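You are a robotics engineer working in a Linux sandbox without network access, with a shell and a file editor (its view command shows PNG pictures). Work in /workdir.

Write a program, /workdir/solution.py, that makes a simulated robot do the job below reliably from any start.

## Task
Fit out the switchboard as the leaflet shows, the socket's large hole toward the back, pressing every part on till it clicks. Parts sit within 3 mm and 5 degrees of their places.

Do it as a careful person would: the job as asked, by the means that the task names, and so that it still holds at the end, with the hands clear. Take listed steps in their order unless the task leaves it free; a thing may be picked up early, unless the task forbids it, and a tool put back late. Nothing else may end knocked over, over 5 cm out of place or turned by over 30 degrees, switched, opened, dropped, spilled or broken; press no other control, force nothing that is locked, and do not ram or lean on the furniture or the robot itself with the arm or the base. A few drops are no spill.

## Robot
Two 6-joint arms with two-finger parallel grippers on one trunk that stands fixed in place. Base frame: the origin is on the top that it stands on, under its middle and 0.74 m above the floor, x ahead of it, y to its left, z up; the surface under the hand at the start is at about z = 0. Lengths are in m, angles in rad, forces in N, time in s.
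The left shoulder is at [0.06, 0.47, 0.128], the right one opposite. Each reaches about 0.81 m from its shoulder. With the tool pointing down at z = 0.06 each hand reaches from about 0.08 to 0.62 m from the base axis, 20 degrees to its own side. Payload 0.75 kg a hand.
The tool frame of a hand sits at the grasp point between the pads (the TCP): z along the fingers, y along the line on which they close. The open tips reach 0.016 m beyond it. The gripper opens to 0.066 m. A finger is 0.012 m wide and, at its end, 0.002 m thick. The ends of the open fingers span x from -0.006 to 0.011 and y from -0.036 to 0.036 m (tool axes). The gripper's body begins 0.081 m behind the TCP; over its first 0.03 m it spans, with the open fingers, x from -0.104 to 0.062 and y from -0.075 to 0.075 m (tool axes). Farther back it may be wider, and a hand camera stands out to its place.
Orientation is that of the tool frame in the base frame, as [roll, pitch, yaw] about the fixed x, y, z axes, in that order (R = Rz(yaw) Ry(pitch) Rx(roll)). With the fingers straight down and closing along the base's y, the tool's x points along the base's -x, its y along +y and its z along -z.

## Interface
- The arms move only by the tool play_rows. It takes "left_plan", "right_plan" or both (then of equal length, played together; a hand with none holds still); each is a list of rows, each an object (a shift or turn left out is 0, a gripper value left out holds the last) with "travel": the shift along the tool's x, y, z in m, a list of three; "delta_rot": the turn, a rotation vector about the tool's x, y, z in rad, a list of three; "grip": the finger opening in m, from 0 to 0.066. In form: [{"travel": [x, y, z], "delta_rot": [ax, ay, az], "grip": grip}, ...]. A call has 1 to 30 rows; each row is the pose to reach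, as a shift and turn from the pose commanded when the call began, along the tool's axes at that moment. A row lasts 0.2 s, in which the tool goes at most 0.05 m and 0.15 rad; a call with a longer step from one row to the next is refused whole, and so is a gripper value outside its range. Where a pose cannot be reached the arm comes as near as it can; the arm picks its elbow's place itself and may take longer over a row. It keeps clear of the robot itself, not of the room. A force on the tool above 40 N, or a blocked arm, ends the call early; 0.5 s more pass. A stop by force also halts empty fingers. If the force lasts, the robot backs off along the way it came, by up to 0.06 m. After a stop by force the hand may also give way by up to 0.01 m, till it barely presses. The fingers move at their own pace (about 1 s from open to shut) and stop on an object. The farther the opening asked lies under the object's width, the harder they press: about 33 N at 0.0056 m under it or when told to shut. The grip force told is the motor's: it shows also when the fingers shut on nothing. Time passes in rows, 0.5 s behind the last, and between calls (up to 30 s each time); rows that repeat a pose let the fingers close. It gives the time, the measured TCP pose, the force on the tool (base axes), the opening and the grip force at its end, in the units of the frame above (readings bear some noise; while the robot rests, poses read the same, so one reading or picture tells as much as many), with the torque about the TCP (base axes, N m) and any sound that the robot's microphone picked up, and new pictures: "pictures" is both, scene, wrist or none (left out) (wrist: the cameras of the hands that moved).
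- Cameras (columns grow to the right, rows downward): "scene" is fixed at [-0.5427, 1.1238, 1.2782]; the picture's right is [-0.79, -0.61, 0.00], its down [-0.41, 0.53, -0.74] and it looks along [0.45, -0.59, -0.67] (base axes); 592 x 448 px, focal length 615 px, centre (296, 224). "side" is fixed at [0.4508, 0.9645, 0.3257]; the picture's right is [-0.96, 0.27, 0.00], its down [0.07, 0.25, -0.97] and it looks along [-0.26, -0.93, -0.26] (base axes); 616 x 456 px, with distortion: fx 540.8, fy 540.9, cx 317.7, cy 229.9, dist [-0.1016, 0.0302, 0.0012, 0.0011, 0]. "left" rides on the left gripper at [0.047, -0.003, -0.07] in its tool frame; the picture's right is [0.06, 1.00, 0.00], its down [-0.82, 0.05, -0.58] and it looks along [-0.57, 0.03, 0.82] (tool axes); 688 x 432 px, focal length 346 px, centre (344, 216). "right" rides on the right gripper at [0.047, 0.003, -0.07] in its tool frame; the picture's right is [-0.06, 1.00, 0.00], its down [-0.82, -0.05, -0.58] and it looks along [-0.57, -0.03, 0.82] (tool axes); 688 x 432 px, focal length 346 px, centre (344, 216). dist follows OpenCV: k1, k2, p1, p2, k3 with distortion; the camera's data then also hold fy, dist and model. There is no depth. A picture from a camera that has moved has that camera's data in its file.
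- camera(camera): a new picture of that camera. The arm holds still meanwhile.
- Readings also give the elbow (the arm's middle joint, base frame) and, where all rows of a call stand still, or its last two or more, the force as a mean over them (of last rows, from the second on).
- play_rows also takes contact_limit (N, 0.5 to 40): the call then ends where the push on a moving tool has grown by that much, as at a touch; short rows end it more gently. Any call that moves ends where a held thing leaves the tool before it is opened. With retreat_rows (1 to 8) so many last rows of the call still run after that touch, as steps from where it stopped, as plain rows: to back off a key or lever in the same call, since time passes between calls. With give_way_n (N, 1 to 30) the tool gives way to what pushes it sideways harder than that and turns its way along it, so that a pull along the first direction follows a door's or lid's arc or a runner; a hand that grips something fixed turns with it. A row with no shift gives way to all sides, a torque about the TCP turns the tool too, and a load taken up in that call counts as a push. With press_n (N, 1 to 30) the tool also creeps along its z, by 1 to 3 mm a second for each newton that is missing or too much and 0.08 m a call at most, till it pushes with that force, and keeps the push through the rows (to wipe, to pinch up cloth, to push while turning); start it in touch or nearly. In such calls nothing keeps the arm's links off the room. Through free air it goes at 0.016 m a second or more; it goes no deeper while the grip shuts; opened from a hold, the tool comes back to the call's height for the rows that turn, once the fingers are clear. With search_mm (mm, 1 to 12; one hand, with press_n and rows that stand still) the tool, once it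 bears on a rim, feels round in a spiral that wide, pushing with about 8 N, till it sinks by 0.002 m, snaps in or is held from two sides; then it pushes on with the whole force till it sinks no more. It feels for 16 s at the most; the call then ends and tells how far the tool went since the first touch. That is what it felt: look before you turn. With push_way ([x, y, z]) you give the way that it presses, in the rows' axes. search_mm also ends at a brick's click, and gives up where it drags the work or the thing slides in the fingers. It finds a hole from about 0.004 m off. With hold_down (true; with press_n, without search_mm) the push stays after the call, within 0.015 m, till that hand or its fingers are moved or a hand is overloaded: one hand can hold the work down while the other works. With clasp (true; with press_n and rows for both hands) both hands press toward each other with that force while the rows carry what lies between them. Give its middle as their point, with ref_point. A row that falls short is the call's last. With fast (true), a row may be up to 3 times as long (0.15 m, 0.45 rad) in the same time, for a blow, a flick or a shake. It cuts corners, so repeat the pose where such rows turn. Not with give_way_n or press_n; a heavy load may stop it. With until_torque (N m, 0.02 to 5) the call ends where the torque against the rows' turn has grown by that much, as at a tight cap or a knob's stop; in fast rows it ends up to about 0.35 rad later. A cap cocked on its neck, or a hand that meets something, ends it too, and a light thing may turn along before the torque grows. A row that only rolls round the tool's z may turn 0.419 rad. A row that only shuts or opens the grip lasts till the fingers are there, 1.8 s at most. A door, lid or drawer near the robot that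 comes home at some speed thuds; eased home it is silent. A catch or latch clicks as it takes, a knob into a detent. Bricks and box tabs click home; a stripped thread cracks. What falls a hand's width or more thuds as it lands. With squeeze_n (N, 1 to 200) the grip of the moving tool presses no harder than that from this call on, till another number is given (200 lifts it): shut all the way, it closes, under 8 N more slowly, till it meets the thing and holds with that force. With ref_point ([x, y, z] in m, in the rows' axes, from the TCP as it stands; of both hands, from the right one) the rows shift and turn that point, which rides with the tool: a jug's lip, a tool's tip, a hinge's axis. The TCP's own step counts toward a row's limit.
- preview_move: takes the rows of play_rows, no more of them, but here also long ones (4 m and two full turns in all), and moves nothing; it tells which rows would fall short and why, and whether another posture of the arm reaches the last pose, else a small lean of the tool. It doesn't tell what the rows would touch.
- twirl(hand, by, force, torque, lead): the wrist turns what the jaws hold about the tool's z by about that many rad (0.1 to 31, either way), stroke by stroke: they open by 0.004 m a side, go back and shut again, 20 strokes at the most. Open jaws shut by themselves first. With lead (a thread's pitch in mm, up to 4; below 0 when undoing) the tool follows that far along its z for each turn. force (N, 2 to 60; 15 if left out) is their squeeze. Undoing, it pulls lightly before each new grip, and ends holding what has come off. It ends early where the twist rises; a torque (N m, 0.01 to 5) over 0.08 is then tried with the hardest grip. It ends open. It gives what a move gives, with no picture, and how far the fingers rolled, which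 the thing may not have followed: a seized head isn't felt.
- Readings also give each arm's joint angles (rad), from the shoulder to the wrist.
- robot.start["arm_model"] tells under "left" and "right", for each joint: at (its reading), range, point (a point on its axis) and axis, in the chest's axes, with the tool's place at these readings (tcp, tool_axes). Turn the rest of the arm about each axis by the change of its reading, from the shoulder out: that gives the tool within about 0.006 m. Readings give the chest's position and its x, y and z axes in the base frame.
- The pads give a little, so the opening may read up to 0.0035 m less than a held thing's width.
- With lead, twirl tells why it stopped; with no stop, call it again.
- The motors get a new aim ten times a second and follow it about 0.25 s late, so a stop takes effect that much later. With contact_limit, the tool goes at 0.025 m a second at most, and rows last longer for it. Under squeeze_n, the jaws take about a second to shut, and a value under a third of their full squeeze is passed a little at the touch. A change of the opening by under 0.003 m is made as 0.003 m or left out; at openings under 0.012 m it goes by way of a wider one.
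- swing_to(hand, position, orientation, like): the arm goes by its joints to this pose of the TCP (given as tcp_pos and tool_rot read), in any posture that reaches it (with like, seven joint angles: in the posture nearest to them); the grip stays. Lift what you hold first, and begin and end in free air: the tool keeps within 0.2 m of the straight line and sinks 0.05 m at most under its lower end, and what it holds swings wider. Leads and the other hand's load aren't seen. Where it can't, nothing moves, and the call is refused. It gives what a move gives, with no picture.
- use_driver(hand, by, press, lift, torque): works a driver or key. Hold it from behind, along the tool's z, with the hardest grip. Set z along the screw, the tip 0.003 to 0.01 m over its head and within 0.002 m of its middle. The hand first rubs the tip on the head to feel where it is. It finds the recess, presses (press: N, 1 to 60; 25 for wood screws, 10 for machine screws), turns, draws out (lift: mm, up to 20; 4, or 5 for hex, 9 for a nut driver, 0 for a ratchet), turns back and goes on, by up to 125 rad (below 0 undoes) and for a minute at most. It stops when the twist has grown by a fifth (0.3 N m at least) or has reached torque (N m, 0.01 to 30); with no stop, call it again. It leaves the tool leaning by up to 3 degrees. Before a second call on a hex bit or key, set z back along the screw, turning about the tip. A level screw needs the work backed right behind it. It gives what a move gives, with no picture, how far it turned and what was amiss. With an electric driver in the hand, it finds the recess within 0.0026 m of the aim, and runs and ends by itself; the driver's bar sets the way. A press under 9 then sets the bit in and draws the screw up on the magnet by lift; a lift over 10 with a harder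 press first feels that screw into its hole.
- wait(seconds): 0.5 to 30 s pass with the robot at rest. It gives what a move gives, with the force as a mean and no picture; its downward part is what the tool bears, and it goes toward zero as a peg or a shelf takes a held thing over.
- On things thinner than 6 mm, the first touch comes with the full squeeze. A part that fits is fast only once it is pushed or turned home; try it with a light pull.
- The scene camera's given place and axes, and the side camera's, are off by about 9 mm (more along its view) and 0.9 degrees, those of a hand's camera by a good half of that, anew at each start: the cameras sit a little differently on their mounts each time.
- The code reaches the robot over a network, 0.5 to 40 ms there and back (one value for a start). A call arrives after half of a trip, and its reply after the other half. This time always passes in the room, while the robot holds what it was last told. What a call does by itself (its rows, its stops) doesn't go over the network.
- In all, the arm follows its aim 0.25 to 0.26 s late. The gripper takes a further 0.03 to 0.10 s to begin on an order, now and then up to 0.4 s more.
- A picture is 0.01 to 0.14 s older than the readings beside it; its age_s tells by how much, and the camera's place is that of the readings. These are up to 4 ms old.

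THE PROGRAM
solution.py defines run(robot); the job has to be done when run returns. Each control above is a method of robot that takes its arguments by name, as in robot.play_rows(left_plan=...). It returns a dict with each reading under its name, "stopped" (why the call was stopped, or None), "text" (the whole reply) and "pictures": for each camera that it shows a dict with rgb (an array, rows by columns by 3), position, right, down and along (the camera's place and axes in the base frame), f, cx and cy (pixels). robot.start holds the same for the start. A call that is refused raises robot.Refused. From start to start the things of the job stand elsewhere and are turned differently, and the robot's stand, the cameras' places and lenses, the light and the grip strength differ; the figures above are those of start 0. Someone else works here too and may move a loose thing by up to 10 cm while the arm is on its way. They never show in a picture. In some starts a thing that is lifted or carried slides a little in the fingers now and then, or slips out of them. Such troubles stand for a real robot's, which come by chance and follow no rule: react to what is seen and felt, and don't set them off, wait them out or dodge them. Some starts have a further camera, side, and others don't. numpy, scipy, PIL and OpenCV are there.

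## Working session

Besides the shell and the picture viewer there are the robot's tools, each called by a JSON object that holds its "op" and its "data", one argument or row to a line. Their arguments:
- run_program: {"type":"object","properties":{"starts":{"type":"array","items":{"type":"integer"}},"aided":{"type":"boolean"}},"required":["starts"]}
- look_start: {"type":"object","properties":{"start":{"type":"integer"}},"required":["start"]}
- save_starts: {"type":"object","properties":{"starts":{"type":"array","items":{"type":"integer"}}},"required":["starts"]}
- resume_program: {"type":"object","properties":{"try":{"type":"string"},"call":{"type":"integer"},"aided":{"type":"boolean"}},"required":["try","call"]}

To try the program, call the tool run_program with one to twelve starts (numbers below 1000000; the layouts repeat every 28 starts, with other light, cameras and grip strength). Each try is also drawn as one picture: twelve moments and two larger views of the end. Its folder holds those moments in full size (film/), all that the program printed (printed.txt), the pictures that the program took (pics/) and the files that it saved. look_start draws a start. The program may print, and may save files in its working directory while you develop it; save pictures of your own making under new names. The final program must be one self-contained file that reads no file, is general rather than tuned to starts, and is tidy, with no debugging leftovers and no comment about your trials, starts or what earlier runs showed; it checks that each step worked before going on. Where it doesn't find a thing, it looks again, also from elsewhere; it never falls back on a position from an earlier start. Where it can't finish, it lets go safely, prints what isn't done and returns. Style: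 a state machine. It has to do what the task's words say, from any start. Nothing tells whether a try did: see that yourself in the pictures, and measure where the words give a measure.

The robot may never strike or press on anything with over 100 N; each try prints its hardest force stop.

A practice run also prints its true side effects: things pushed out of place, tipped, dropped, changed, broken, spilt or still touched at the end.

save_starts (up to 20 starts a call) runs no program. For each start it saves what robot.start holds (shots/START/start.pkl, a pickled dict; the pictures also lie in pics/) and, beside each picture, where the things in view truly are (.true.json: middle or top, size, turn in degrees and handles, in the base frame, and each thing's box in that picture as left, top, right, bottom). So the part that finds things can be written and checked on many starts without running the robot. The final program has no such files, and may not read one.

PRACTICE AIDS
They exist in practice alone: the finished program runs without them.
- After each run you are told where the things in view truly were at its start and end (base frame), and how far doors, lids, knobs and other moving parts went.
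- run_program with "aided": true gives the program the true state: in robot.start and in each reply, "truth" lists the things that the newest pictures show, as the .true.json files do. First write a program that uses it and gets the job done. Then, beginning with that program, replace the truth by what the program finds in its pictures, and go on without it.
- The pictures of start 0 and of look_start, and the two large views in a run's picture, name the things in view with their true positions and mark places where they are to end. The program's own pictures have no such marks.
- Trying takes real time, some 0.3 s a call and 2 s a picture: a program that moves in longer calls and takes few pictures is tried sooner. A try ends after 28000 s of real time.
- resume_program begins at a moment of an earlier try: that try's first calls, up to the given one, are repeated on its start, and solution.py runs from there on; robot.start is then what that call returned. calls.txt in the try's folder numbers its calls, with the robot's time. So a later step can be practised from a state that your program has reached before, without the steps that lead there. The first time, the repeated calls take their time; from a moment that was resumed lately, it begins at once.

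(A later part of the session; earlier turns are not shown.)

```bash
cd /workdir/dev; cat src/80_job.py
```

```text
# ---------------------------------------------------------------- the job

class State(Enum):
    CALIBRATE = auto()   # learn the hand cameras' mounts and the joints' errors; find the box
    SURVEY = auto()      # find the leaflet and the loose parts
    SEARCH = auto()      # look for one that has been moved or has fallen
    SEARCH_BOX = auto()  # and on the box, if it may have fallen there
    CHOOSE = auto()      # take up the leaflet's next step, with a part for it
    INSPECT = auto()     # look at that part from near by
    PLAN = auto()        # choose the hand and the grip
    PICK = auto()        # grip it and lift it
    CARRY = auto()       # see how it sits in the fingers and decide where it goes
    SET_DOWN = auto()    # put it on the table for a better grip
    ALIGN = auto()       # hold it over its seat and see where the box is
    INSERT = auto()      # lower it till it has entered
    PRESS = auto()       # push till it clicks, and let go
    TAMP = auto()        # if it is in but hasn't clicked: push on it with the fingertips
    VERIFY = auto()      # see that it sits
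    RECOVER = auto()     # after trouble: put down what is held and get clear
    FINISH = auto()      # take the hands away and report


# Heights of a part over its seat: where it meets what takes it, where it seems to have entered, where it surely has.
ENTRY = {'knob': (8.4, 5.5, 3), 'carrier': (8, 7.2, 6.5), 'frame': (10, 6.8, 3)}
MODULE_ENTRY = (15, 12, 6.5)
BESIDE_ANOTHER = (1, 2, 3, 4, 6, 7, 8, 9)   # the steps whose module has a neighbour on its left
LOOK_ALIKES = ({'switch', 'bell'}, {'base', 'neon'})   # when they lie with the face turned away
MAX_PUSH = 31         # N
MAX_SETBACKS = 24     # for one step


class Fitter:
    """The state machine: each state is a method that gives the next state, or raises Trouble."""

    def __init__(self, robot):
        self.robot = robot
        self.arms = [Arm(robot, name) for name in ('left', 'right')]
        self.bench = Bench([arm.shoulder for arm in self.arms])
        self.random = np.random.default_rng(0)
        self.arm = self.arms[0]     # the one at work
        self.calibrated = False
        self.step = 0
        self.setbacks = self.surveys = self.pecks = self.tamps = 0
        self.shunned = []           # grips that have failed
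        self.part = self.planner = self.grasp = self.goal = None
        self.trail = None           # where a part was last before it went missing
        self.hold = None            # the held part's pose in the tool frame
        self.width = 0.0            # the opening at which the fingers stopped on it
        self.picked_at = None       # and where the tool was then
        self.may_seat = True        # out of the present grip
        self.aside = None           # how far the next try at the seat aims off its middle
        self.tamping = None         # the tool's pose with the fingertips on the seated part

    def run(self, state=State.CALIBRATE):
        while state:
            checkpoint(self, state)  # dev
            try:
                state = getattr(self, state.name.lower())()
            except (Trouble, self.robot.Refused) as trouble:
                print(f'step {self.step + 1}: {trouble}')
                log('TROUBLE', trouble)  # dev
                self.setbacks += 1
                if self.part and state in (State.INSPECT, State.PLAN, State.PICK):
                    self.part.failures += 1
                state = State.RECOVER
            if state and self.setbacks > MAX_SETBACKS:
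                state = State.FINISH

    # ------------------------------------------------------------ moving about

    def body(self):
        """The points of the hand at work and of what it holds."""
        points = hand_points(round(self.arm.opening))
        if self.hold is None:
            return points
        corners = SHAPES[self.part.kind].corners
        load = carry(self.hold, lattice(corners.min(0), corners.max(0), 20))
        return np.vstack([points, np.c_[load, np.full(len(load), 4)]])

    def travel(self, goal, grip=None):
        """Takes the hand to a pose, drawing it in and up on the way as far as needed to keep clear."""
        arm, obstacles, points = self.arm, self.bench.obstacles(), self.body()
        start, end = arm.q, arm.joints(goal)
        wanted = min(20, *(obstacles.clearance(arm.tool_at(q), points) - 2 for q in (start, end)))
        best, least = None, min(0, wanted) - 1e-3
        for first, second in sorted(itertools.product((0, 0.2, 0.5, 1), repeat=2), key=sum):
            stops = [start, arm.drawn_in(start, first), arm.drawn_in(end, second), end]
            path = [q for a, b in zip(stops, stops[1:]) if (a != b).any() for q in arm.route(a, b)] or [end]
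            if min(map(arm.room, path)) > min(0, arm.room(start), arm.room(end)) - 0.03:
                clear = min(obstacles.clearance(arm.tool_at(q), points) for q in path)
                if clear > least:
                    best, least = path, clear
                if clear >= wanted:
                    break
        if best is None:
            raise Trouble(f'the {arm.name} hand finds no clear way')
        arm.follow(best, grip)

    def park(self):
        arm = self.arm
        self.travel(pose(arm.shoulder + (280, -40 * arm.side, 110), down(0)), None if self.hold is not None else WIDE)

    def use(self, arm):
        if arm is not self.arm:
            self.park()
            self.arm = arm
        arm.reset_aim()

    def look_at(self, point, distance, yaw, pitch=10 * DEG):
        """A view of a point; after setbacks, from a little elsewhere each time."""
        arm, obstacles, points = self.arm, self.bench.obstacles(), self.body()
        change = self.random.normal(size=2) * np.clip(self.setbacks - 2, 0, 3) * (8 * DEG, 3 * DEG)
        for T in arm.viewpoints(point, distance, yaw + change[0], pitch + change[1]):
            if obstacles.clearance(T, points) > 12:
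                self.travel(T, None if self.hold is not None else WIDE)
                return self.view()
        raise Trouble(f'the {arm.name} camera cannot be brought there')

    def view(self):
        view = self.arm.view()
        if self.hold is None and self.calibrated:
            self.bench.map_ground(view)
        return view

    def nearest_arm(self, point):
        return min(self.arms, key=lambda arm: apart(arm.shoulder, point))

    # ------------------------------------------------------------ getting to know the scene

    def calibrate(self):
        bench, sightings = self.bench, []
        for arm in self.arms:
            self.arm = arm
            arm.reset_aim()
            self.park()
            pictures = [arm.picture()]
            self.travel(pose((260, 250 * arm.side, 240), down(-20 * DEG * arm.side, 15 * DEG)))
            pictures.append(arm.picture())
            arm.cast = colour_cast(pictures)
            arm.mount, met = find_mount(pictures, [arm.opening], arm.mount, arm.cast)
            log('   mount', arm.mount[:3, 3], met)  # dev
            self.park()
        for number, arm in enumerate(self.arms):
            self.use(arm)
            for distance, yaw, pitch in ((280, 0, 10), (260, 60, 20), (220, 30, 35), (200, 0, 0), (180, -90, 0), (200, -150, 10)):
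                box = find_box(self.look_at(bench.box[:3, 3], distance, yaw * DEG * arm.side, pitch * DEG),
                               bench.level_box, bench.board)
                if box is not None:
                    bench.box = box
                    sightings.append((number, arm.q, inv(arm.tool) @ box))
                log('   box', None if box is None else box[:3, 3])  # dev
            if sum(k == number for k, _, _ in sightings) < 4:
                raise Trouble(f'the {arm.name} camera does not find the box')
        errors, worst = find_joint_errors([arm.shoulder for arm in self.arms], sightings)
        log('   errors', errors * 1e3, worst)  # dev
        if worst > 3 + self.setbacks:
            raise Trouble('the views of the box do not agree')
        for arm, found in zip(self.arms, errors):
            arm.errors = found
        bench.box = self.arm.tool_at(sightings[-1][1]) @ sightings[-1][2]
        self.calibrated = True
        return State.SURVEY

    def survey(self):
        """Each further survey starts afresh and looks from other places."""
        bench, views = self.bench, []
        for arm in sorted(self.arms, key=lambda arm: arm is not self.arm):
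            self.use(arm)
            for x, y in ((110, 40), (170, 180), (260, 190), (390, 130), (390, 390), (270, 410), (170, 330), (80, 270)):
                shift = self.random.uniform(-1, 1, 3) * (self.surveys > 0)
                point = np.array([x, y * arm.side, 0]) + shift * (35, 35, 0)
                views.append(self.look_at(point, 260, arm.bearing(point) * 0.5 + shift[2] * 50 * DEG, 18 * DEG))
        bench.find_sheet()
        bench.loose = []
        bench.take_stock([bench.masked(view) for view in views])
        log('   loose', *['%s(%d,%d t%d %.2f)' % (p.kind, *p.middle[:2], tilt(p.T) / DEG, p.share) for p in bench.loose])  # dev
        self.surveys += 1
        return State.SEARCH_BOX if bench.lacks(LEAFLET[self.step][0]) else State.CHOOSE

    def search(self):
        """Looks from three sides round the place where a part was last."""
        bench, point = self.bench, self.trail * (1, 1, 0)
        self.trail = None
        self.use(self.nearest_arm(point))
        views = [self.look_at(point, 240, self.arm.bearing(point) + yaw * DEG, 15 * DEG) for yaw in (0, 100, -100)]
        known, kind = bench.loose, LEAFLET[self.step][0]
        bench.take_stock([bench.masked(view) for view in views], point, 170)
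        log('   loose', *['%s(%d,%d t%d %.2f)' % (p.kind, *p.middle[:2], tilt(p.T) / DEG, p.share) for p in bench.loose])  # dev
        found = any(part.kind == kind and not any(same_thing(part, other) for other in known) for part in bench.loose)
        return State.SEARCH_BOX if kind in bench.fallen and not found else State.CHOOSE

    def search_box(self):
        bench, kind, fits = self.bench, LEAFLET[self.step][0], []
        for yaw in (0, 60, -60):
            middle = bench.level_box[:3, 3]
            view = self.look_at(middle, 200, self.arm.bearing(middle) + yaw * DEG)
            if not self.check_box(view):
                view = self.refind_box()
            points = carry(bench.level_box, lattice((-70, -45, 0), (70, 45, 0), 50))
            fits += [(merit, part) for merit, part in find_strays(bench.box_as_ground(view), kind, points)
                     if part.met + part.share > 1.15 and bench.on_box(part.middle) and bench.is_possible(part)]
            log('   strays', *['(%d,%d,%d t%d %.2f %.2f %d)' % (*p.middle, tilt(p.T) / DEG, p.share, p.met, m) for m, p in sorted(fits, key=lambda f: -f[0])[:4]], fits and truth(max(fits, key=lambda f: f[0])[1]))  # dev
        if fits:
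            bench.loose.append(max(fits, key=lambda fit: fit[0])[1])
        return State.CHOOSE

    def may_be_next(self, part):
        kinds = {part.kind, LEAFLET[self.step][0]}
        return len(kinds) == 1 or kinds in LOOK_ALIKES and tilt(part.T) > 45 * DEG

    def choose(self):
        """Of like parts the left one goes to the left seat, so that each hand works on its own side."""
        bench = self.bench
        if not bench.missing:
            return State.FINISH
        self.step = len(bench.done)
        kind = LEAFLET[self.step][0]
        seats = sorted((step for step in range(self.step, len(LEAFLET)) if LEAFLET[step][0] == kind),
                       key=lambda step: tuple(LEAFLET[step][1][:2, 3]))
        parts = [part for part in bench.loose if part.kind == kind and part.failures < 4]
        if parts:
            best = sorted(parts, key=lambda part: -part.share - part.met)[:len(seats)]
            own = sorted(best, key=lambda part: -part.middle[1])[min(seats.index(self.step), len(best) - 1)]
            self.part = min(parts, key=lambda part: (part.failures // 2, not bench.on_box(part.middle), part is not own))
            return State.INSPECT
        surplus = [part for part in bench.loose if part.failures < 4
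                   and sum(other.kind == part.kind for other in bench.loose) > bench.missing.count(part.kind)]
        for part in sorted(surplus, key=lambda part: (not self.may_be_next(part), -part.score)):
            if self.may_be_next(part) or not part.met:
                self.part = part
                return State.INSPECT
        print(f'step {self.step + 1}: no {kind} is in sight')
        if self.setbacks >= 4:
            bench.fallen.add(kind)
        self.setbacks += 4
        return State.SURVEY

    def look_closely(self, seen):
        """Gives what a near view shows where this part was seen; None if there is nothing.
        After a failure with the part, the view is from another side."""
        bench, point, yaw = self.bench, seen.middle, (0, 70, -70)[seen.failures % 3] * DEG
        self.use(self.nearest_arm(point))
        view = self.look_at(point, 200 if seen.kind == 'frame' else 160, self.arm.bearing(point) + yaw)
        bench.loose.remove(seen)
        if bench.on_box(point):
            floor = raised(point[None], BOX_HEIGHT)[0]
            part = examine(bench.box_as_ground(view), floor, ways_to_lie([seen.kind], [seen.kind]), seen, bench.is_possible)
        else:
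            ways = [way for way in bench.ways if (way[0] == 'frame') == (seen.kind == 'frame')]
            part = examine(bench.masked(view), raised(point[None], 3)[0], ways, seen, bench.is_possible)
        if part is None or part.met < 0.65 - 0.01 * self.setbacks:
            log('   nothing', part and (part.kind, part.met))  # dev
            return None
        part.failures = seen.failures
        log('   close', part.kind, part.middle, 'tilt %.0f share %.2f met %.2f' % (tilt(part.T) / DEG, part.share, part.met), truth(part))  # dev
        view.cover_shape(SHAPES[part.kind], part.T)
        bench.take_stock([bench.masked(view)], part.middle, 100)
        bench.loose = [other for other in bench.loose if not same_thing(part, other)] + [part]
        return part

    def square_up(self, part):
        """The regulator's face is nearly square: which way its body lies shows only from the side."""
        poses, votes = (part.T, spun(part.T, np.pi / 2)), 0
        for yaw in (-45, 45, 0):
            side = np.round((self.arm.bearing(part.middle) + yaw * DEG - heading(part.T)) / (np.pi / 2)) * np.pi / 2
            view = self.look_at(part.middle, 150, heading(part.T) + side + (yaw == 0) * np.pi / 4, -25 * DEG)
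            same, other = (max(fit[0] for fit in edge_fits(SHAPES[part.kind], T, [view], (2, 2, 2, 0.3, 0.3, 2), 8))
                           for T in poses)
            votes += other - same
            log('   square', '%.3f %.3f' % (same, other), 'view %.0f' % (np.arccos(unit(view.camera[:3, 3] - part.middle)[2]) / DEG), 'heading %.0f' % (heading(part.T) / DEG), truth(part))  # dev
< truncated lines 271-280 >
...e it was seen')
        if not self.may_be_next(self.part):
            raise Trouble(f'from near by, that is the {self.part.kind}')
        if self.part.kind == 'regulator':
            self.square_up(self.part)
        return State.PLAN

    def plan(self):
        self.planner = Planner(self.bench, self.arms, self.part, self.step, self.shunned)
        arm, self.grasp = self.planner.first_grip()
        self.use(arm)
        return State.PICK

    # ------------------------------------------------------------ handling a part

    def opening_at(self, tool, width):
        """The opening that leaves the fingers the most room between the part and its neighbours."""
        obstacles = self.bench.obstacles(but=self.part)
        return max((min(width + spare, WIDE) for spare in (14, 11, 8, 6)), key=lambda opening: min(
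            obstacles.clearance(moved(tool, Z * 3), hand_points(opening)), (opening - width) / 2, 5,
            *(60 * self.arm.room_at(self.arm.above(tool, height), opening) for height in (0, 25))))

    def pick(self):
        arm, part, grasp, shape = self.arm, self.part, self.grasp, SHAPES[self.part.kind]
        self.shunned.append((arm.name, part.T @ grasp.T))
        tool = part.T @ grasp.T
        cramped = min(arm.room_at(arm.above(tool, height), WIDE) for height in (25, 45)) < 0.08
        if cramped:
            arm.grip(grasp.width + 6)
        self.travel(arm.above(tool, 45), None if cramped else WIDE)
        level = tilt(part.T) < 1.5 * DEG
        T, met = fit_edges(shape, part.T, [self.view()], (3, 3, 2, *[0.5 if level else 3] * 2, 0.1 if part.kind == 'knob' else 3))
        log('   second look', gap(part.T, T) * UNITS, '%.2f' % met)  # dev
        if met < max(0.6 - 0.02 * self.setbacks, 0.4) or not self.bench.is_possible(Sighting(part.kind, T, 0, 0)):
            raise Trouble(f'the {part.kind} does not lie as it seemed to')
        turned, part.T, tool = np.linalg.norm(gap(part.T, T)[3:]), T, T @ grasp.T
        if turned > 9 * DEG and self.setbacks < 8:
            self.setbacks += 1
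            self.shunned.pop()
            return State.PLAN
        opening = self.opening_at(tool, grasp.width)
        arm.go(arm.above(tool, 25), grip=opening)
        arm.go(arm.above(tool, 16), within=2.5, pace=6)
        arm.go(tool, within=1.8, pace=6)
        log('   at grasp', gap(tool, arm.tool) * UNITS, opening)  # dev
        if abs(gap(tool, arm.tool)[2]) > 4:
            raise Trouble(f'the fingers do not get down beside the {part.kind}')
        self.hold = clamped(inv(arm.tool) @ T, grasp)
        arm.grip(0)
        self.width, self.picked_at = arm.opening, arm.tool
        log('   width', self.width, grasp.width)  # dev
        if not -5 < arm.opening - grasp.width < 2:
            self.hold = None
            arm.grip(opening)
            raise Trouble(f'the fingers did not close on the {part.kind} as they should')
        self.bench.loose.remove(part)
        arm.rise(50, pace=10)
        self.shunned.pop()
        self.may_seat = True
        return State.CARRY

    def check_grip(self):
        if self.arm.opening < self.width - 5:
            raise Trouble(f'the {self.part.kind} has left the fingers')

    def check_hold(self, doubt=1.5):
        """Sees again how the part sits in the fingers. Gives the view."""
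        self.check_grip()
        view, tool = self.view(), self.arm.tool
        view.screens = [(self.bench.board, self.bench.box)]
        T, met = find_held(view, SHAPES[self.part.kind], tool @ self.hold, tool[:3, :3], doubt)
        view.screens = []
        log('   hold', gap(self.hold, inv(tool) @ T) * UNITS, '%.2f' % met, truth(Sighting(self.part.kind, T, 0, 0)))  # dev
        if met < 0.5 or askew(gap(tool @ self.hold, T), tool[:3, :3]):
            self.may_seat = False
        self.hold = clamped(inv(tool) @ T, self.grasp) if self.may_seat else inv(tool) @ T
        return view

    def carry(self):
        part, view = self.part, self.check_hold(4)
        if self.may_seat and self.hold[2, 2] < -0.8:
            part.kind, turned = recognise(view, part.kind, self.arm.tool @ self.hold)
            self.may_seat = part.kind == LEAFLET[self.step][0] and not turned
            if not self.may_seat: log('   RECOGNISED', part.kind, turned)  # dev
        T = inv(self.hold)
        grasp = Grasp(T, self.grasp.width, 0, seating_cost(part.kind, T))
        self.goal, is_seat = self.planner.destination(self.arm, grasp, self.may_seat)
        if self.goal is None:
            self.goal, part.failures = self.picked_at @ self.hold, part.failures + 1
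        else:
            part.failures = 0
        return State.ALIGN if is_seat else State.SET_DOWN

    def set_down(self):
        arm = self.arm
        self.setbacks += 1
        self.shunned.append((arm.name, self.goal @ inv(self.hold)))
        self.travel(arm.above(self.goal @ inv(self.hold), 45))
        self.check_hold()
        tool = self.goal @ inv(self.hold)
        arm.go(arm.above(tool, 8))
        arm.go(moved(tool, -Z * 2), pace=3)
        self.shunned.pop()
        self.check_grip()
        self.part.T, self.part.met = arm.tool @ self.hold, 0.0
        log('   put down', gap(self.goal, self.part.T) * UNITS, arm.force)  # dev
        self.bench.loose.append(self.part)
        arm.relax()
        self.let_go()
        return State.INSPECT

    def let_go(self):
        arm = self.arm
        self.hold = None
        arm.grip(self.width + 11)
        arm.go(arm.above(arm.tool, 20), pace=7)
        arm.rise(30)

    # ------------------------------------------------------------ seating it

    @property
    def entry(self):
        return ENTRY.get(self.part.kind, MODULE_ENTRY)

    @property
    def seat(self):
        """The part's seat, turned the way that was chosen."""
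        seat = pose(carry(self.bench.box, LEAFLET[self.step][1][:3, 3]), self.bench.level_box[:3, :3])
        return min((spun(seat, angle) for angle in turns_alike(self.part.kind)),
                   key=lambda T: np.linalg.norm(gap(T, self.goal)[3:]))

    def over_seat(self, height, aside=(0, 0), lean=0.0):
        """The tool's pose with the part that high over its seat; a lean tips it to the right about its foot."""
        axes = self.bench.level_box[:3, :3]
        shift = axes @ (aside[0] + self.entry[0] * lean, aside[1], height)
        return moved(self.seat, shift, axes[:, 1] * lean) @ inv(self.hold)

    @property
    def offset(self):
        """The held part's place, counted from its seat in the box's axes."""
        return gap(self.seat, self.arm.tool @ self.hold)[:3] @ self.bench.level_box[:3, :3]

    def check_box(self, view):
        """Refines the box's pose; tells whether the view shows it about where it was."""
        bench = self.bench
        if self.hold is not None:
            view.cover_shape(SHAPES[self.part.kind], self.arm.tool @ self.hold)
        box, met = fit_edges(bench.board, bench.level_box, [view], (3, 3, 1, 0.4, 0.4, 1.5))
        log('   box', gap(bench.level_box, box) * UNITS, '%.2f' % met)  # dev
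        if met > 0.6:
            bench.box = box
        return met > 0.6

    def refind_box(self):
        """Looks for the box from higher up; gives the view that shows it."""
        bench = self.bench
        self.setbacks += 1
        self.arm.rise(50)
        for distance, yaw in ((260, 0), (300, 60), (300, -60)):
            point = bench.level_box[:3, 3]
            view = self.look_at(point, distance, self.arm.bearing(point) + yaw * DEG)
            if self.hold is not None:
                view.cover_shape(SHAPES[self.part.kind], self.arm.tool @ self.hold)
            box = find_box(view, bench.level_box, bench.board)
            if box is not None:
                bench.box = box
                if self.hold is not None:
                    self.planner = Planner(bench, self.arms, self.part, self.step, self.shunned)
                return view
        raise Trouble('the box is not in sight')

    def sight_seat(self):
        """Looks at the held part and the box; tells whether the seating can go on."""
        if not self.check_box(self.check_hold()):
            self.refind_box()
            return False
        return self.may_seat and np.isfinite(seating_cost(self.part.kind, inv(self.hold), 6 * DEG))

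    def align(self):
        arm = self.arm
        self.travel(self.over_seat(self.entry[0] + 35))
        arm.reset_aim()
        self.pecks = self.tamps = 0
        self.aside = 0.6 * unit((arm.shoulder - self.seat[:3, 3]) @ self.bench.level_box[:3, :2])   # it drifts outward
        arm.clicked = False
        return State.INSERT if self.sight_seat() else State.CARRY

    def insert(self):
        """One try. The joints stick, so that no two end alike; each aims away from where the last one missed."""
        arm, (meets, entered, _) = self.arm, self.entry
        lean = 1.5 * DEG * (self.step in BESIDE_ANOTHER)
        self.pecks += 1
        if self.pecks > 9:
            raise Trouble(f'the {self.part.kind} does not enter')
        for approach in range(3):
            arm.go(self.over_seat(meets + 14, self.aside, lean), pace=8)
            if not approach and not self.sight_seat():
                arm.rise(20)
                return State.CARRY
            arm.go(self.over_seat(meets + 9, self.aside, lean), pace=3)
            arm.go(self.over_seat(meets + 4, self.aside, lean), pace=3)
            log('   near', self.offset[:2] - self.aside - (meets * lean, 0))  # dev
            if apart(self.offset - X * meets * lean, self.aside) < 1.1:
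                break
        before = gap(self.seat, arm.tool @ self.hold) * UNITS  # dev
        arm.go(self.over_seat(meets - 5, self.aside, lean), pace=2)
        log('   peck', self.aside, self.offset, 'from', before, arm.force)  # dev
        if arm.clicked or self.offset[2] < entered and (not lean or self.edge_past()):
            return State.PRESS
        miss = self.offset - X * meets * lean
        self.aside = np.clip(self.aside - np.clip(0.35 * miss[:2], -0.5, 0.5) + self.random.normal(size=2) * 0.15, -2, 2)
        arm.go(moved(arm.tool, Z * 8), pace=4)
        return State.INSERT

    def edge_past(self):
        """The faceplates lie so close that one has to lean away from its neighbour to get down beside it;
        but leaning too far, it jams in its pocket."""
        arm = self.arm
        for again, (aside, lean) in enumerate(((0.3, 1.5), (0.9, 3), (-0.4, 0), (1.5, 4.5), (0, -1))):
            if again:
                arm.go(self.over_seat(12, (aside, 0), lean * DEG), pace=3)
            arm.go(self.over_seat(3.5, (aside, 0), lean * DEG), pace=2)
            log('   edge', again, self.offset, arm.force)  # dev
            if self.offset[2] < 7:
                arm.go(self.over_seat(3), pace=2)
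                return True
        return False

    def push_home(self, home):
        """Pushes the tool down toward a pose, harder whenever it doesn't get on, till the part clicks.
        A part that stays high is not forced."""
        arm, force = self.arm, 0
        while not arm.clicked and force < MAX_PUSH and arm.force[2] < MAX_PUSH:
            height = arm.tool[2, 3] - home[2, 3]
            if force > 8 and height > self.entry[2]:
                break
            arm.bear_down(pose((*arm.tool[:2, 3], home[2, 3] + max(height - 4, 0)), home[:3, :3]), force)
            log('   push', force, gap(home, arm.tool) * UNITS, arm.force)  # dev
            if arm.tool[2, 3] - home[2, 3] > height - 1.5:
                force += 4
        arm.relax()

    def press(self):
        arm = self.arm
        with suppress(Trouble):   # a stop by force: the look that follows tells what to do
            self.push_home(self.over_seat(0))
        if not arm.clicked:
            self.check_box(self.check_hold())
            log('   unclicked', gap(self.seat, arm.tool @ self.hold) * UNITS)  # dev
            if self.offset[2] > self.entry[2] or tilt(arm.tool @ self.hold) > 8 * DEG:
                arm.go(moved(arm.tool, Z * 12), pace=3)
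                return State.INSERT
        tips = carry(inv(self.hold), hand_points(round(self.width))[:, :3])[:, 2].min()
        self.tamping = moved(self.over_seat(0), Z * (face_piece(self.part.kind)[1][2] - tips))
        self.let_go()
        return State.VERIFY if arm.clicked else State.TAMP

    def tamp(self):
        arm = self.arm
        self.tamps += 1
        arm.go(moved(self.tamping, Z * 18), grip=self.width - 5)
        arm.go(moved(self.tamping, Z * 10), within=1.5, pace=3)
        arm.go(moved(self.tamping, Z * 2), pace=2)
        self.push_home(self.tamping)
        arm.rise(50)
        return State.VERIFY

    def verify(self):
        bench, kind = self.bench, self.part.kind
        self.arm.grip(WIDE)
        view, others = self.view(), bench.board
        bench.done.append(self.step)
        if not self.check_box(view):
            view = self.refind_box()
        view.screens = [(others, bench.box)]
        T, met = fit_edges(SHAPES[kind], self.seat, [view], (1, 1, 3, 1, 1, 1))
        log('   seated', gap(self.seat, T) * UNITS, '%.2f' % met, truth(Sighting(kind, self.seat, 0, 0)))  # dev
        if met < 0.4 or not self.arm.clicked and self.tamps < 3:
            bench.done.pop()
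            if met < 0.4:
                self.trail = self.seat[:3, 3]
                bench.fallen.add(kind)
                raise Trouble(f'the {kind} is not in its seat')
            return State.TAMP
        if not self.arm.clicked:
            print(f'step {self.step + 1}: the {kind} is in its seat, but was not heard to click')
        self.part, self.setbacks, self.shunned = None, 0, []
        return State.CHOOSE

    # ------------------------------------------------------------ trouble, and the end

    def recover(self):
        arm, place = self.arm, self.arm.tool[:3, 3]
        arm.rise(50, pace=8)
        arm.reset_aim()
        if not self.calibrated:
            return State.CALIBRATE
        if self.hold is not None:
            if arm.opening > self.width - 5:
                self.may_seat = False
                return State.CARRY
            self.hold, self.trail = None, place
            self.bench.fallen.add(self.part.kind)
            log('   LOST at', place)  # dev
        return State.CHOOSE if self.trail is None else State.SEARCH

    def put_back(self):
        if self.hold is not None and self.arm.opening > self.width - 5:
            self.goal = self.picked_at @ self.hold
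            self.set_down()

    def finish(self):
        for action in (lambda: self.arm.rise(50), self.arm.reset_aim, self.put_back, self.park):
            try:
                action()
            except (Trouble, self.robot.Refused) as trouble:
                print(f'at the end: {trouble}')
        missing = self.bench.missing
        print('not done: ' + ', '.join(missing) if missing else 'the switchboard is fitted out')


def run(robot):
    Fitter(robot).run()
```

```bash
cd /workdir/dev; sed -n 265,285p src/80_job.py; cat src/60_bench.py src/70_plan.py
```

```text
            side = np.round((self.arm.bearing(part.middle) + yaw * DEG - heading(part.T)) / (np.pi / 2)) * np.pi / 2
            view = self.look_at(part.middle, 150, heading(part.T) + side + (yaw == 0) * np.pi / 4, -25 * DEG)
            same, other = (max(fit[0] for fit in edge_fits(SHAPES[part.kind], T, [view], (2, 2, 2, 0.3, 0.3, 2), 8))
                           for T in poses)
            votes += other - same
            log('   square', '%.3f %.3f' % (same, other), 'view %.0f' % (np.arccos(unit(view.camera[:3, 3] - part.middle)[2]) / DEG), 'heading %.0f' % (heading(part.T) / DEG), truth(part))  # dev
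            if abs(votes) > 0.12:
                break
        part.T = poses[int(votes > 0)]

    def inspect(self):
        seen = self.part
        self.part = self.look_closely(seen)
        if self.part is None:
            self.trail = seen.middle if self.may_be_next(seen) and not self.bench.on_box(seen.middle) else None
            raise Trouble(f'the {seen.kind} is not where it was seen')
        if not self.may_be_next(self.part):
            raise Trouble(f'from near by, that is the {self.part.kind}')
        if self.part.kind == 'regulator':
            self.square_up(self.part)
        return State.PLAN
# ---------------------------------------------------------------- the table and what is on it

CELL = 5
MAP = np.dstack([*np.mgrid[0:621:CELL, -620:621:CELL], np.full((125, 249), 3)])   # points on the table
GROUND_HEIGHTS = (0, 6)   # of the table, and of the boards on it
SHEET = Shape().block(rect(100, 420, 50), 0, 282, 'white')   # the leaflet's stand, from the middle of its foot
SHEET_LEAN = turn(Y * 20 * DEG)
BREADTH = 600             # the hands stay within this of the robot's middle


class Obstacles:
    """Tells how near the hand comes to shapes at their poses, to the table and to the robot's own body."""

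    def __init__(self, things, pillars):
        blocks = [(T @ pose((low + high) / 2), (high - low) / 2) for shape, T in things for low, high in shape.bounds]
        self.poses, self.halves = (np.array(column) for column in zip(*blocks))
        self.spans = (abs(self.poses[:, :3, :3]) * self.halves[:, None]).sum(2)
        self.pillars = pillars

    def distances(self, points):
        """From each point to the nearest thing; beyond 40 mm it is not told exactly."""
        middles = self.poses[:, :3, 3]
        near = ((middles - self.spans < points.max(0) + 40) & (middles + self.spans > points.min(0) - 40)).all(1)
        local = (points - middles[near, None]) @ self.poses[near, :3, :3]
        x, y, z = points.T
        return np.min([(abs(local) - self.halves[near, None]).max(2).min(0, initial=40), BREADTH - abs(y),
                       *(np.maximum(np.hypot(x - a, y - b) - radius, z - top) for a, b, radius, top in self.pillars)], 0)

    def clearance(self, tool, points):
        """The least distance that the points (in the tool frame) keep beyond their margins."""
        world, margins = carry(tool, points[:, :3]), points[:, 3]
        return (np.minimum(self.distances(world), world[:, 2] + 4 - margins / 3) - margins).min()


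class Bench:
    """What is known of the box, the loose parts, the leaflet and the bare ground between them."""

    def __init__(self, shoulders):
        self.shoulders = shoulders
        self.pillars = [(0, 0, 35, 500), (0, 0, 52, 45)]   # the robot's trunk and feet: x, y, radius and top
        self.pillars += [(x, y, *size) for x, y, _ in shoulders for size in ((106, 85), (70, 170))]
        self.box = pose((270, 0, BOX_HEIGHT), rot(-Z * np.pi / 2))   # where the search for it begins
        self.sheet = pose((390, 0, 0)) @ SHEET_LEAN                  # kept clear of until it is seen
        self.done = []
        self.loose = []
        self.fallen = set()   # kinds that may lie in any way
        self.ground = np.full((2, *MAP.shape[:2]), np.nan)

    @property
    def board(self):
        return board(tuple(self.done))

    @property
    def level_box(self):
        return pose((*self.box[:2, 3], BOX_HEIGHT), rot(Z * heading(self.box)))

    @property
    def missing(self):
        return [kind for step, (kind, _) in enumerate(LEAFLET) if step not in self.done]

    def lacks(self, kind):
        return sum(part.kind == kind for part in self.loose) < self.missing.count(kind)

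    @property
    def ways(self):
        return ways_to_lie(self.missing, self.fallen)

    def obstacles(self, parts=True, but=None):
        loose = [(SHAPES[part.kind], part.T) for part in self.loose if parts and part is not but]
        return Obstacles([(self.board, self.level_box), (SHEET, self.sheet)] + loose, self.pillars)

    def map_ground(self, view):
        points = MAP.reshape(-1, 3)
        pixels = view.pixels(points)
        seen = view.sees(pixels) & (np.linalg.norm(points - view.camera[:3, 3], axis=1) < 480)
        columns, rows = pixels[seen].round().astype(int).T
        new, known = view.likeness[:2, rows, columns], self.ground.reshape(2, -1)
        known[:, seen] = np.where(np.isnan(known[:, seen]), new, (known[:, seen] + new) / 2)

    def find_sheet(self):
        """Finds the leaflet as the long straight-edged patch that hides the table behind the box."""
        bare, best = np.nan_to_num(self.ground.sum(0) - 0.5).astype(np.float32), 0.1
        around = np.dstack(np.mgrid[-260:261:CELL, -260:261:CELL])
        for yaw in np.arange(-24, 25, 2) * DEG:
            x, y = (around @ rot(Z * yaw)[:2, :2]).transpose(2, 0, 1)
            weights = ((abs(x) < 40) & (abs(y) < 240)) * np.where((x > 0) & (abs(y) < 210), -1, 1)
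            scores = cv2.filter2D(bare, -1, (weights / abs(weights).sum()).astype(np.float32),
                                  borderType=cv2.BORDER_CONSTANT) * (MAP[..., 0] > 330)
            if scores.max() > best:
                best, (x, y, _) = scores.max(), MAP.reshape(-1, 3)[scores.argmax()]
                self.sheet = pose((x, y, 0), rot(Z * yaw)) @ SHEET_LEAN
        log('   sheet', self.sheet[:2, 3], heading(self.sheet) / DEG, best)  # dev

    def masked(self, view):
        """The view with the box, the leaflet and the robot's feet left out."""
        view.cover_shape(self.board, self.level_box)
        view.cover(carry(self.sheet, raised(rect(1, 430), 0, 150)))
        for x, y, foot, column in [(0, 0, 100, 94)] + [(x, y, 196, 123) for x, y, _ in self.shoulders]:
            view.cover(raised(disc(foot, x, y), 0, 10))
            view.cover(raised(disc(column, x, y), 0, 120))
        return view

    def on_box(self, point):
        x, y, z = carry(inv(self.level_box), point)
        return abs(x) < 110 and abs(y) < 88 and z > -15

    def box_as_ground(self, view):
        """The view with the box counted as ground wherever it looks as it should."""
        painted = view.paint(self.board, self.level_box, 0, view.blind.shape[::-1])
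        view.ground = np.where(painted, np.take_along_axis(view.likeness, painted[None], 0)[0], view.ground)
        return view

    def is_possible(self, part):
        """Whether a part can lie like that: on the box it rests on something, and not inside a mounted part."""
        points = carry(part.T, np.vstack([lattice(*piece, 5) for piece in SHAPES[part.kind].bounds]))
        distances = self.obstacles(parts=False).distances(points)
        return not self.on_box(part.middle) or distances.min() < 5 and (distances[points[:, 2] > BOX_HEIGHT] > -3).all()

    def take_stock(self, views, centre=None, radius=np.inf):
        """Brings the list of loose parts up to date, as far as the views show the table round a point."""
        fixed = self.obstacles(parts=False)

        def within(point):
            x, y, _ = carry(inv(self.sheet @ inv(SHEET_LEAN)), point)
            on_table = 20 < point[0] < 540 and abs(point[1]) < 560 and (x < 0 or abs(y) > 235)
            near = centre is None or apart(point, centre) < radius
            return on_table and near and fixed.distances(raised(point[None], 10))[0] > 3

        def gone(part):
            pieces = SHAPES[part.kind].bounds
            for view in views:
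                pixels = view.pixels(carry(part.T, np.vstack([lattice(*piece, 8) for piece in pieces])))
                columns, rows = pixels[view.sees(pixels)].round().astype(int).T
                if len(rows) > 0.6 * len(pixels) and view.ground[rows, columns].mean() > 0.7:
                    return True
            return False

        found = [part for view in views for part in find_parts(view, self.ways, within)]
        self.loose = distinct(found + [part for part in self.loose if not gone(part)])

    def free_places(self, but):
        """Points on flat, bare ground, each with how far that reaches round it; the roomiest first."""
        points = MAP.reshape(-1, 3) * (1, 1, 3)
        clear = (self.obstacles(but=but).distances(points) > 3).reshape(MAP.shape[:2])
        bare = [ndimage.median_filter(np.nan_to_num(ground), 3) > 0.55 for ground in self.ground]
        rooms = np.array([ndimage.distance_transform_edt(np.pad(one & clear, 1))[1:-1, 1:-1] * CELL for one in bare])
        room = rooms.max(0) * (MAP[..., 0] > 90) * (MAP[..., 0] < 390) * (abs(MAP[..., 1]) < 420)
        for x, y, _ in self.shoulders:
            room *= np.hypot(MAP[..., 0] - x, MAP[..., 1] - y) > 240
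        places = []
        while room.max() >= 35 and len(places) < 14:
            at = np.unravel_index(room.argmax(), room.shape)
            places.append((np.array([*MAP[at][:2], GROUND_HEIGHTS[rooms[:, at[0], at[1]].argmax()]]), room[at]))
            room[np.linalg.norm(MAP - MAP[at], axis=2) < 65] = 0
        return places


# ---------------------------------------------------------------- choosing grips

@dataclass
class Grasp:
    T: np.ndarray     # the tool in the part's frame
    width: float
    cost: float       # how poor a hold it is
    seating: float    # and how poor for seating the part


def face_piece(kind):
    """The lowest and highest corner of the piece that a part is held by."""
    return SHAPES[kind].bounds[0 if kind in ('knob', 'frame') else 1]


def seating_cost(kind, T, grace=0.0):
    """A part is seated with the fingers at its ends and the hand nearly straight over it."""
    lean = np.arccos(np.clip(-T[2, 2], -1, 1))
    return (lean / (12 * DEG)) ** 2 if lean < 27 * DEG + grace and (kind == 'knob' or abs(T[1, 1]) > 0.9) else np.inf


@cache
def grasps_for(kind):
    """The grips on a part's face piece, from all sides; in need, also from face to back."""
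    shape = SHAPES[kind]
    level, grasps = face_piece(kind)[1][2] / 2, []
    if kind == 'knob':
        ways = [(pose(Z * level, rot(Z * spin * DEG)), shape.size[1], 0) for spin in range(0, 180, 30)]
    else:
        ways = [(pose(Z * level), shape.size[1], 0)]
    if kind not in ('knob', 'frame'):
        ways += [(pose(Z * level, rot(Z * np.pi / 2)), shape.size[0], 3),
                 (pose(shape.middle, rot(X * np.pi / 2)), shape.size[2], 6)]
    for (centre, width, cost), flip, pitch in itertools.product(ways, (0, np.pi), np.arange(-180, 180, 7.5) * DEG):
        from_above = abs(pitch) < 27 * DEG and not cost   # then the tips must stay clear of the box when it is seated
        depth = (0.2 if kind == 'frame' else 0.4) * level - 3 * abs(np.sin(pitch)) if from_above else 4.0
        T = centre @ pose(axes=down(flip, pitch)) @ pose((-2.2, 0, depth - TIP))
        grasps.append(Grasp(T, width, cost, seating_cost(kind, T)))
    return grasps


def clamped(hold, grasp):
    """A part's pose in the tool frame once the fingers have centred and squared it."""
    ideal = inv(grasp.T)
    miss = gap(ideal, hold)
    return moved(ideal, miss[:3] * (1, 0, 1), miss[3:] * (0, 1, 0))


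def turns_alike(kind):
    """The turns about its face's normal after which a part looks the same."""
    return np.arange(0, 360, {'socket': 360, 'knob': 15}.get(kind, 180)) * DEG


class Planner:
    """Finds the cheapest series of moves that takes a part to its seat. Where one move can't do it,
    the part is set down on the way: to stand it up, to turn it, or for the other hand."""

    EXTRA_MOVE = 12

    def __init__(self, bench, arms, part, step, shunned):
        self.bench, self.arms, self.part, self.shunned = bench, arms, part, shunned
        self.grasps = grasps_for(part.kind)
        self.pointing = np.array([grasp.T[:3, 2] for grasp in self.grasps])
        self.obstacles = bench.obstacles(but=part)
        self.seats = [spun(bench.level_box @ LEAFLET[step][1], angle) for angle in turns_alike(part.kind)]

    def cost(self, arm, T, grasp):
        """What it costs to have the hand at a part that stands at T."""
        tool = T @ grasp.T
        if -tool[2, 2] < np.cos(56 * DEG) or apart(T[:, 3], arm.shoulder) > 740:
            return np.inf
        opening = grasp.width + 6
        room = min(arm.room_at(tool, opening), arm.room_at(arm.above(tool, 45), opening) + 0.02)
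        clear = self.obstacles.clearance(tool, hand_points(opening)) if room > 0.03 else -np.inf
        if clear < -1.5:
            return np.inf
        failures = sum(name == arm.name and np.linalg.norm(gap(tool, other) * (1, 1, 1, 100, 100, 100)) < 30
                       for name, other in self.shunned)
        return (np.arccos(min(-tool[2, 2], 1)) / (30 * DEG)) ** 2 + 0.3 / room + 5 * np.exp(-clear / 3) + 5 * failures

    def costs(self, T):
        costs = np.full((len(self.arms), len(self.grasps)), np.inf)
        for k in np.flatnonzero(self.pointing @ T[2, :3] < -0.5):
            costs[:, k] = [self.cost(arm, T, self.grasps[k]) + self.grasps[k].cost for arm in self.arms]
        return costs

    def seating(self, arm, grasp):
        """The cost of seating the part out of this grip, and the way round to do it."""
        if np.isinf(grasp.seating):
            return np.inf, None
        return min(((self.cost(arm, T, grasp) + grasp.seating, T) for T in self.seats), key=lambda way: way[0])

    @cached_property
    def finishing(self):
        return np.array([[self.seating(arm, grasp)[0] for grasp in self.grasps] for arm in self.arms])

    @cached_property
    def stages(self):
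        """Poses to set the part down in, the costs of all grips there, and the cost from there to the end."""
        kind, up = self.part.kind, self.part.T[2, :3]
        present = np.argmax([abs(rest[2, :2]) @ abs(up[:2]) + rest[2, 2] * up[2] for rest in rests(kind)])
        ways = [rests(kind)[k] for k in sorted({0, min(present, 1), present})]
        needed = np.linalg.norm(SHAPES[kind].size[:2]) / 2 * (0.7 if kind == 'frame' else 1) + 8
        poses = [laid(kind, rest, yaw, place) for place, room in self.bench.free_places(self.part) if room > needed
                 for rest in ways for yaw in range(0, 30 if kind == 'knob' and abs(rest[2, 2]) > 0.9 else 360, 30)]
        costs = np.array([self.costs(T) for T in poses]).reshape(-1, *self.finishing.shape)
        onward = self.finishing
        for _ in range(4):
            rest = (costs + onward).min((1, 2), initial=np.inf) + self.EXTRA_MOVE
            onward = np.minimum(self.finishing, (costs + rest[:, None, None]).min(0, initial=np.inf))
        return poses, onward, rest

    def first_grip(self):
        """The arm and the grasp to begin with."""
        here = self.costs(self.part.T)
        total = here + self.finishing
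        if total.min() > self.EXTRA_MOVE + 6:
            total = here + self.stages[1]
        if np.isinf(total.min()):
            raise Trouble(f'no grip on the {self.part.kind} leads to its place')
        arm, grasp = np.unravel_index(total.argmin(), total.shape)
        log('   plan cost %.1f (here %.1f, direct %.1f)' % (total.min(), here[arm, grasp], (here + self.finishing).min()))  # dev
        return self.arms[arm], self.grasps[grasp]

    def destination(self, arm, grasp, may_seat=True):
        """Where to take the part that is held like this (None if no place will do), and whether that is its seat."""
        cost, seat = self.seating(arm, grasp) if may_seat else (np.inf, None)
        if cost > self.EXTRA_MOVE + 3:
            poses, _, rest = self.stages
            totals = [self.cost(arm, T, grasp) + min(onward, 1000) for T, onward in zip(poses, rest)]
            if min(totals, default=np.inf) < cost:
                return poses[np.argmin(totals)], False
        return (None, False) if np.isinf(cost) else (seat, True)
```

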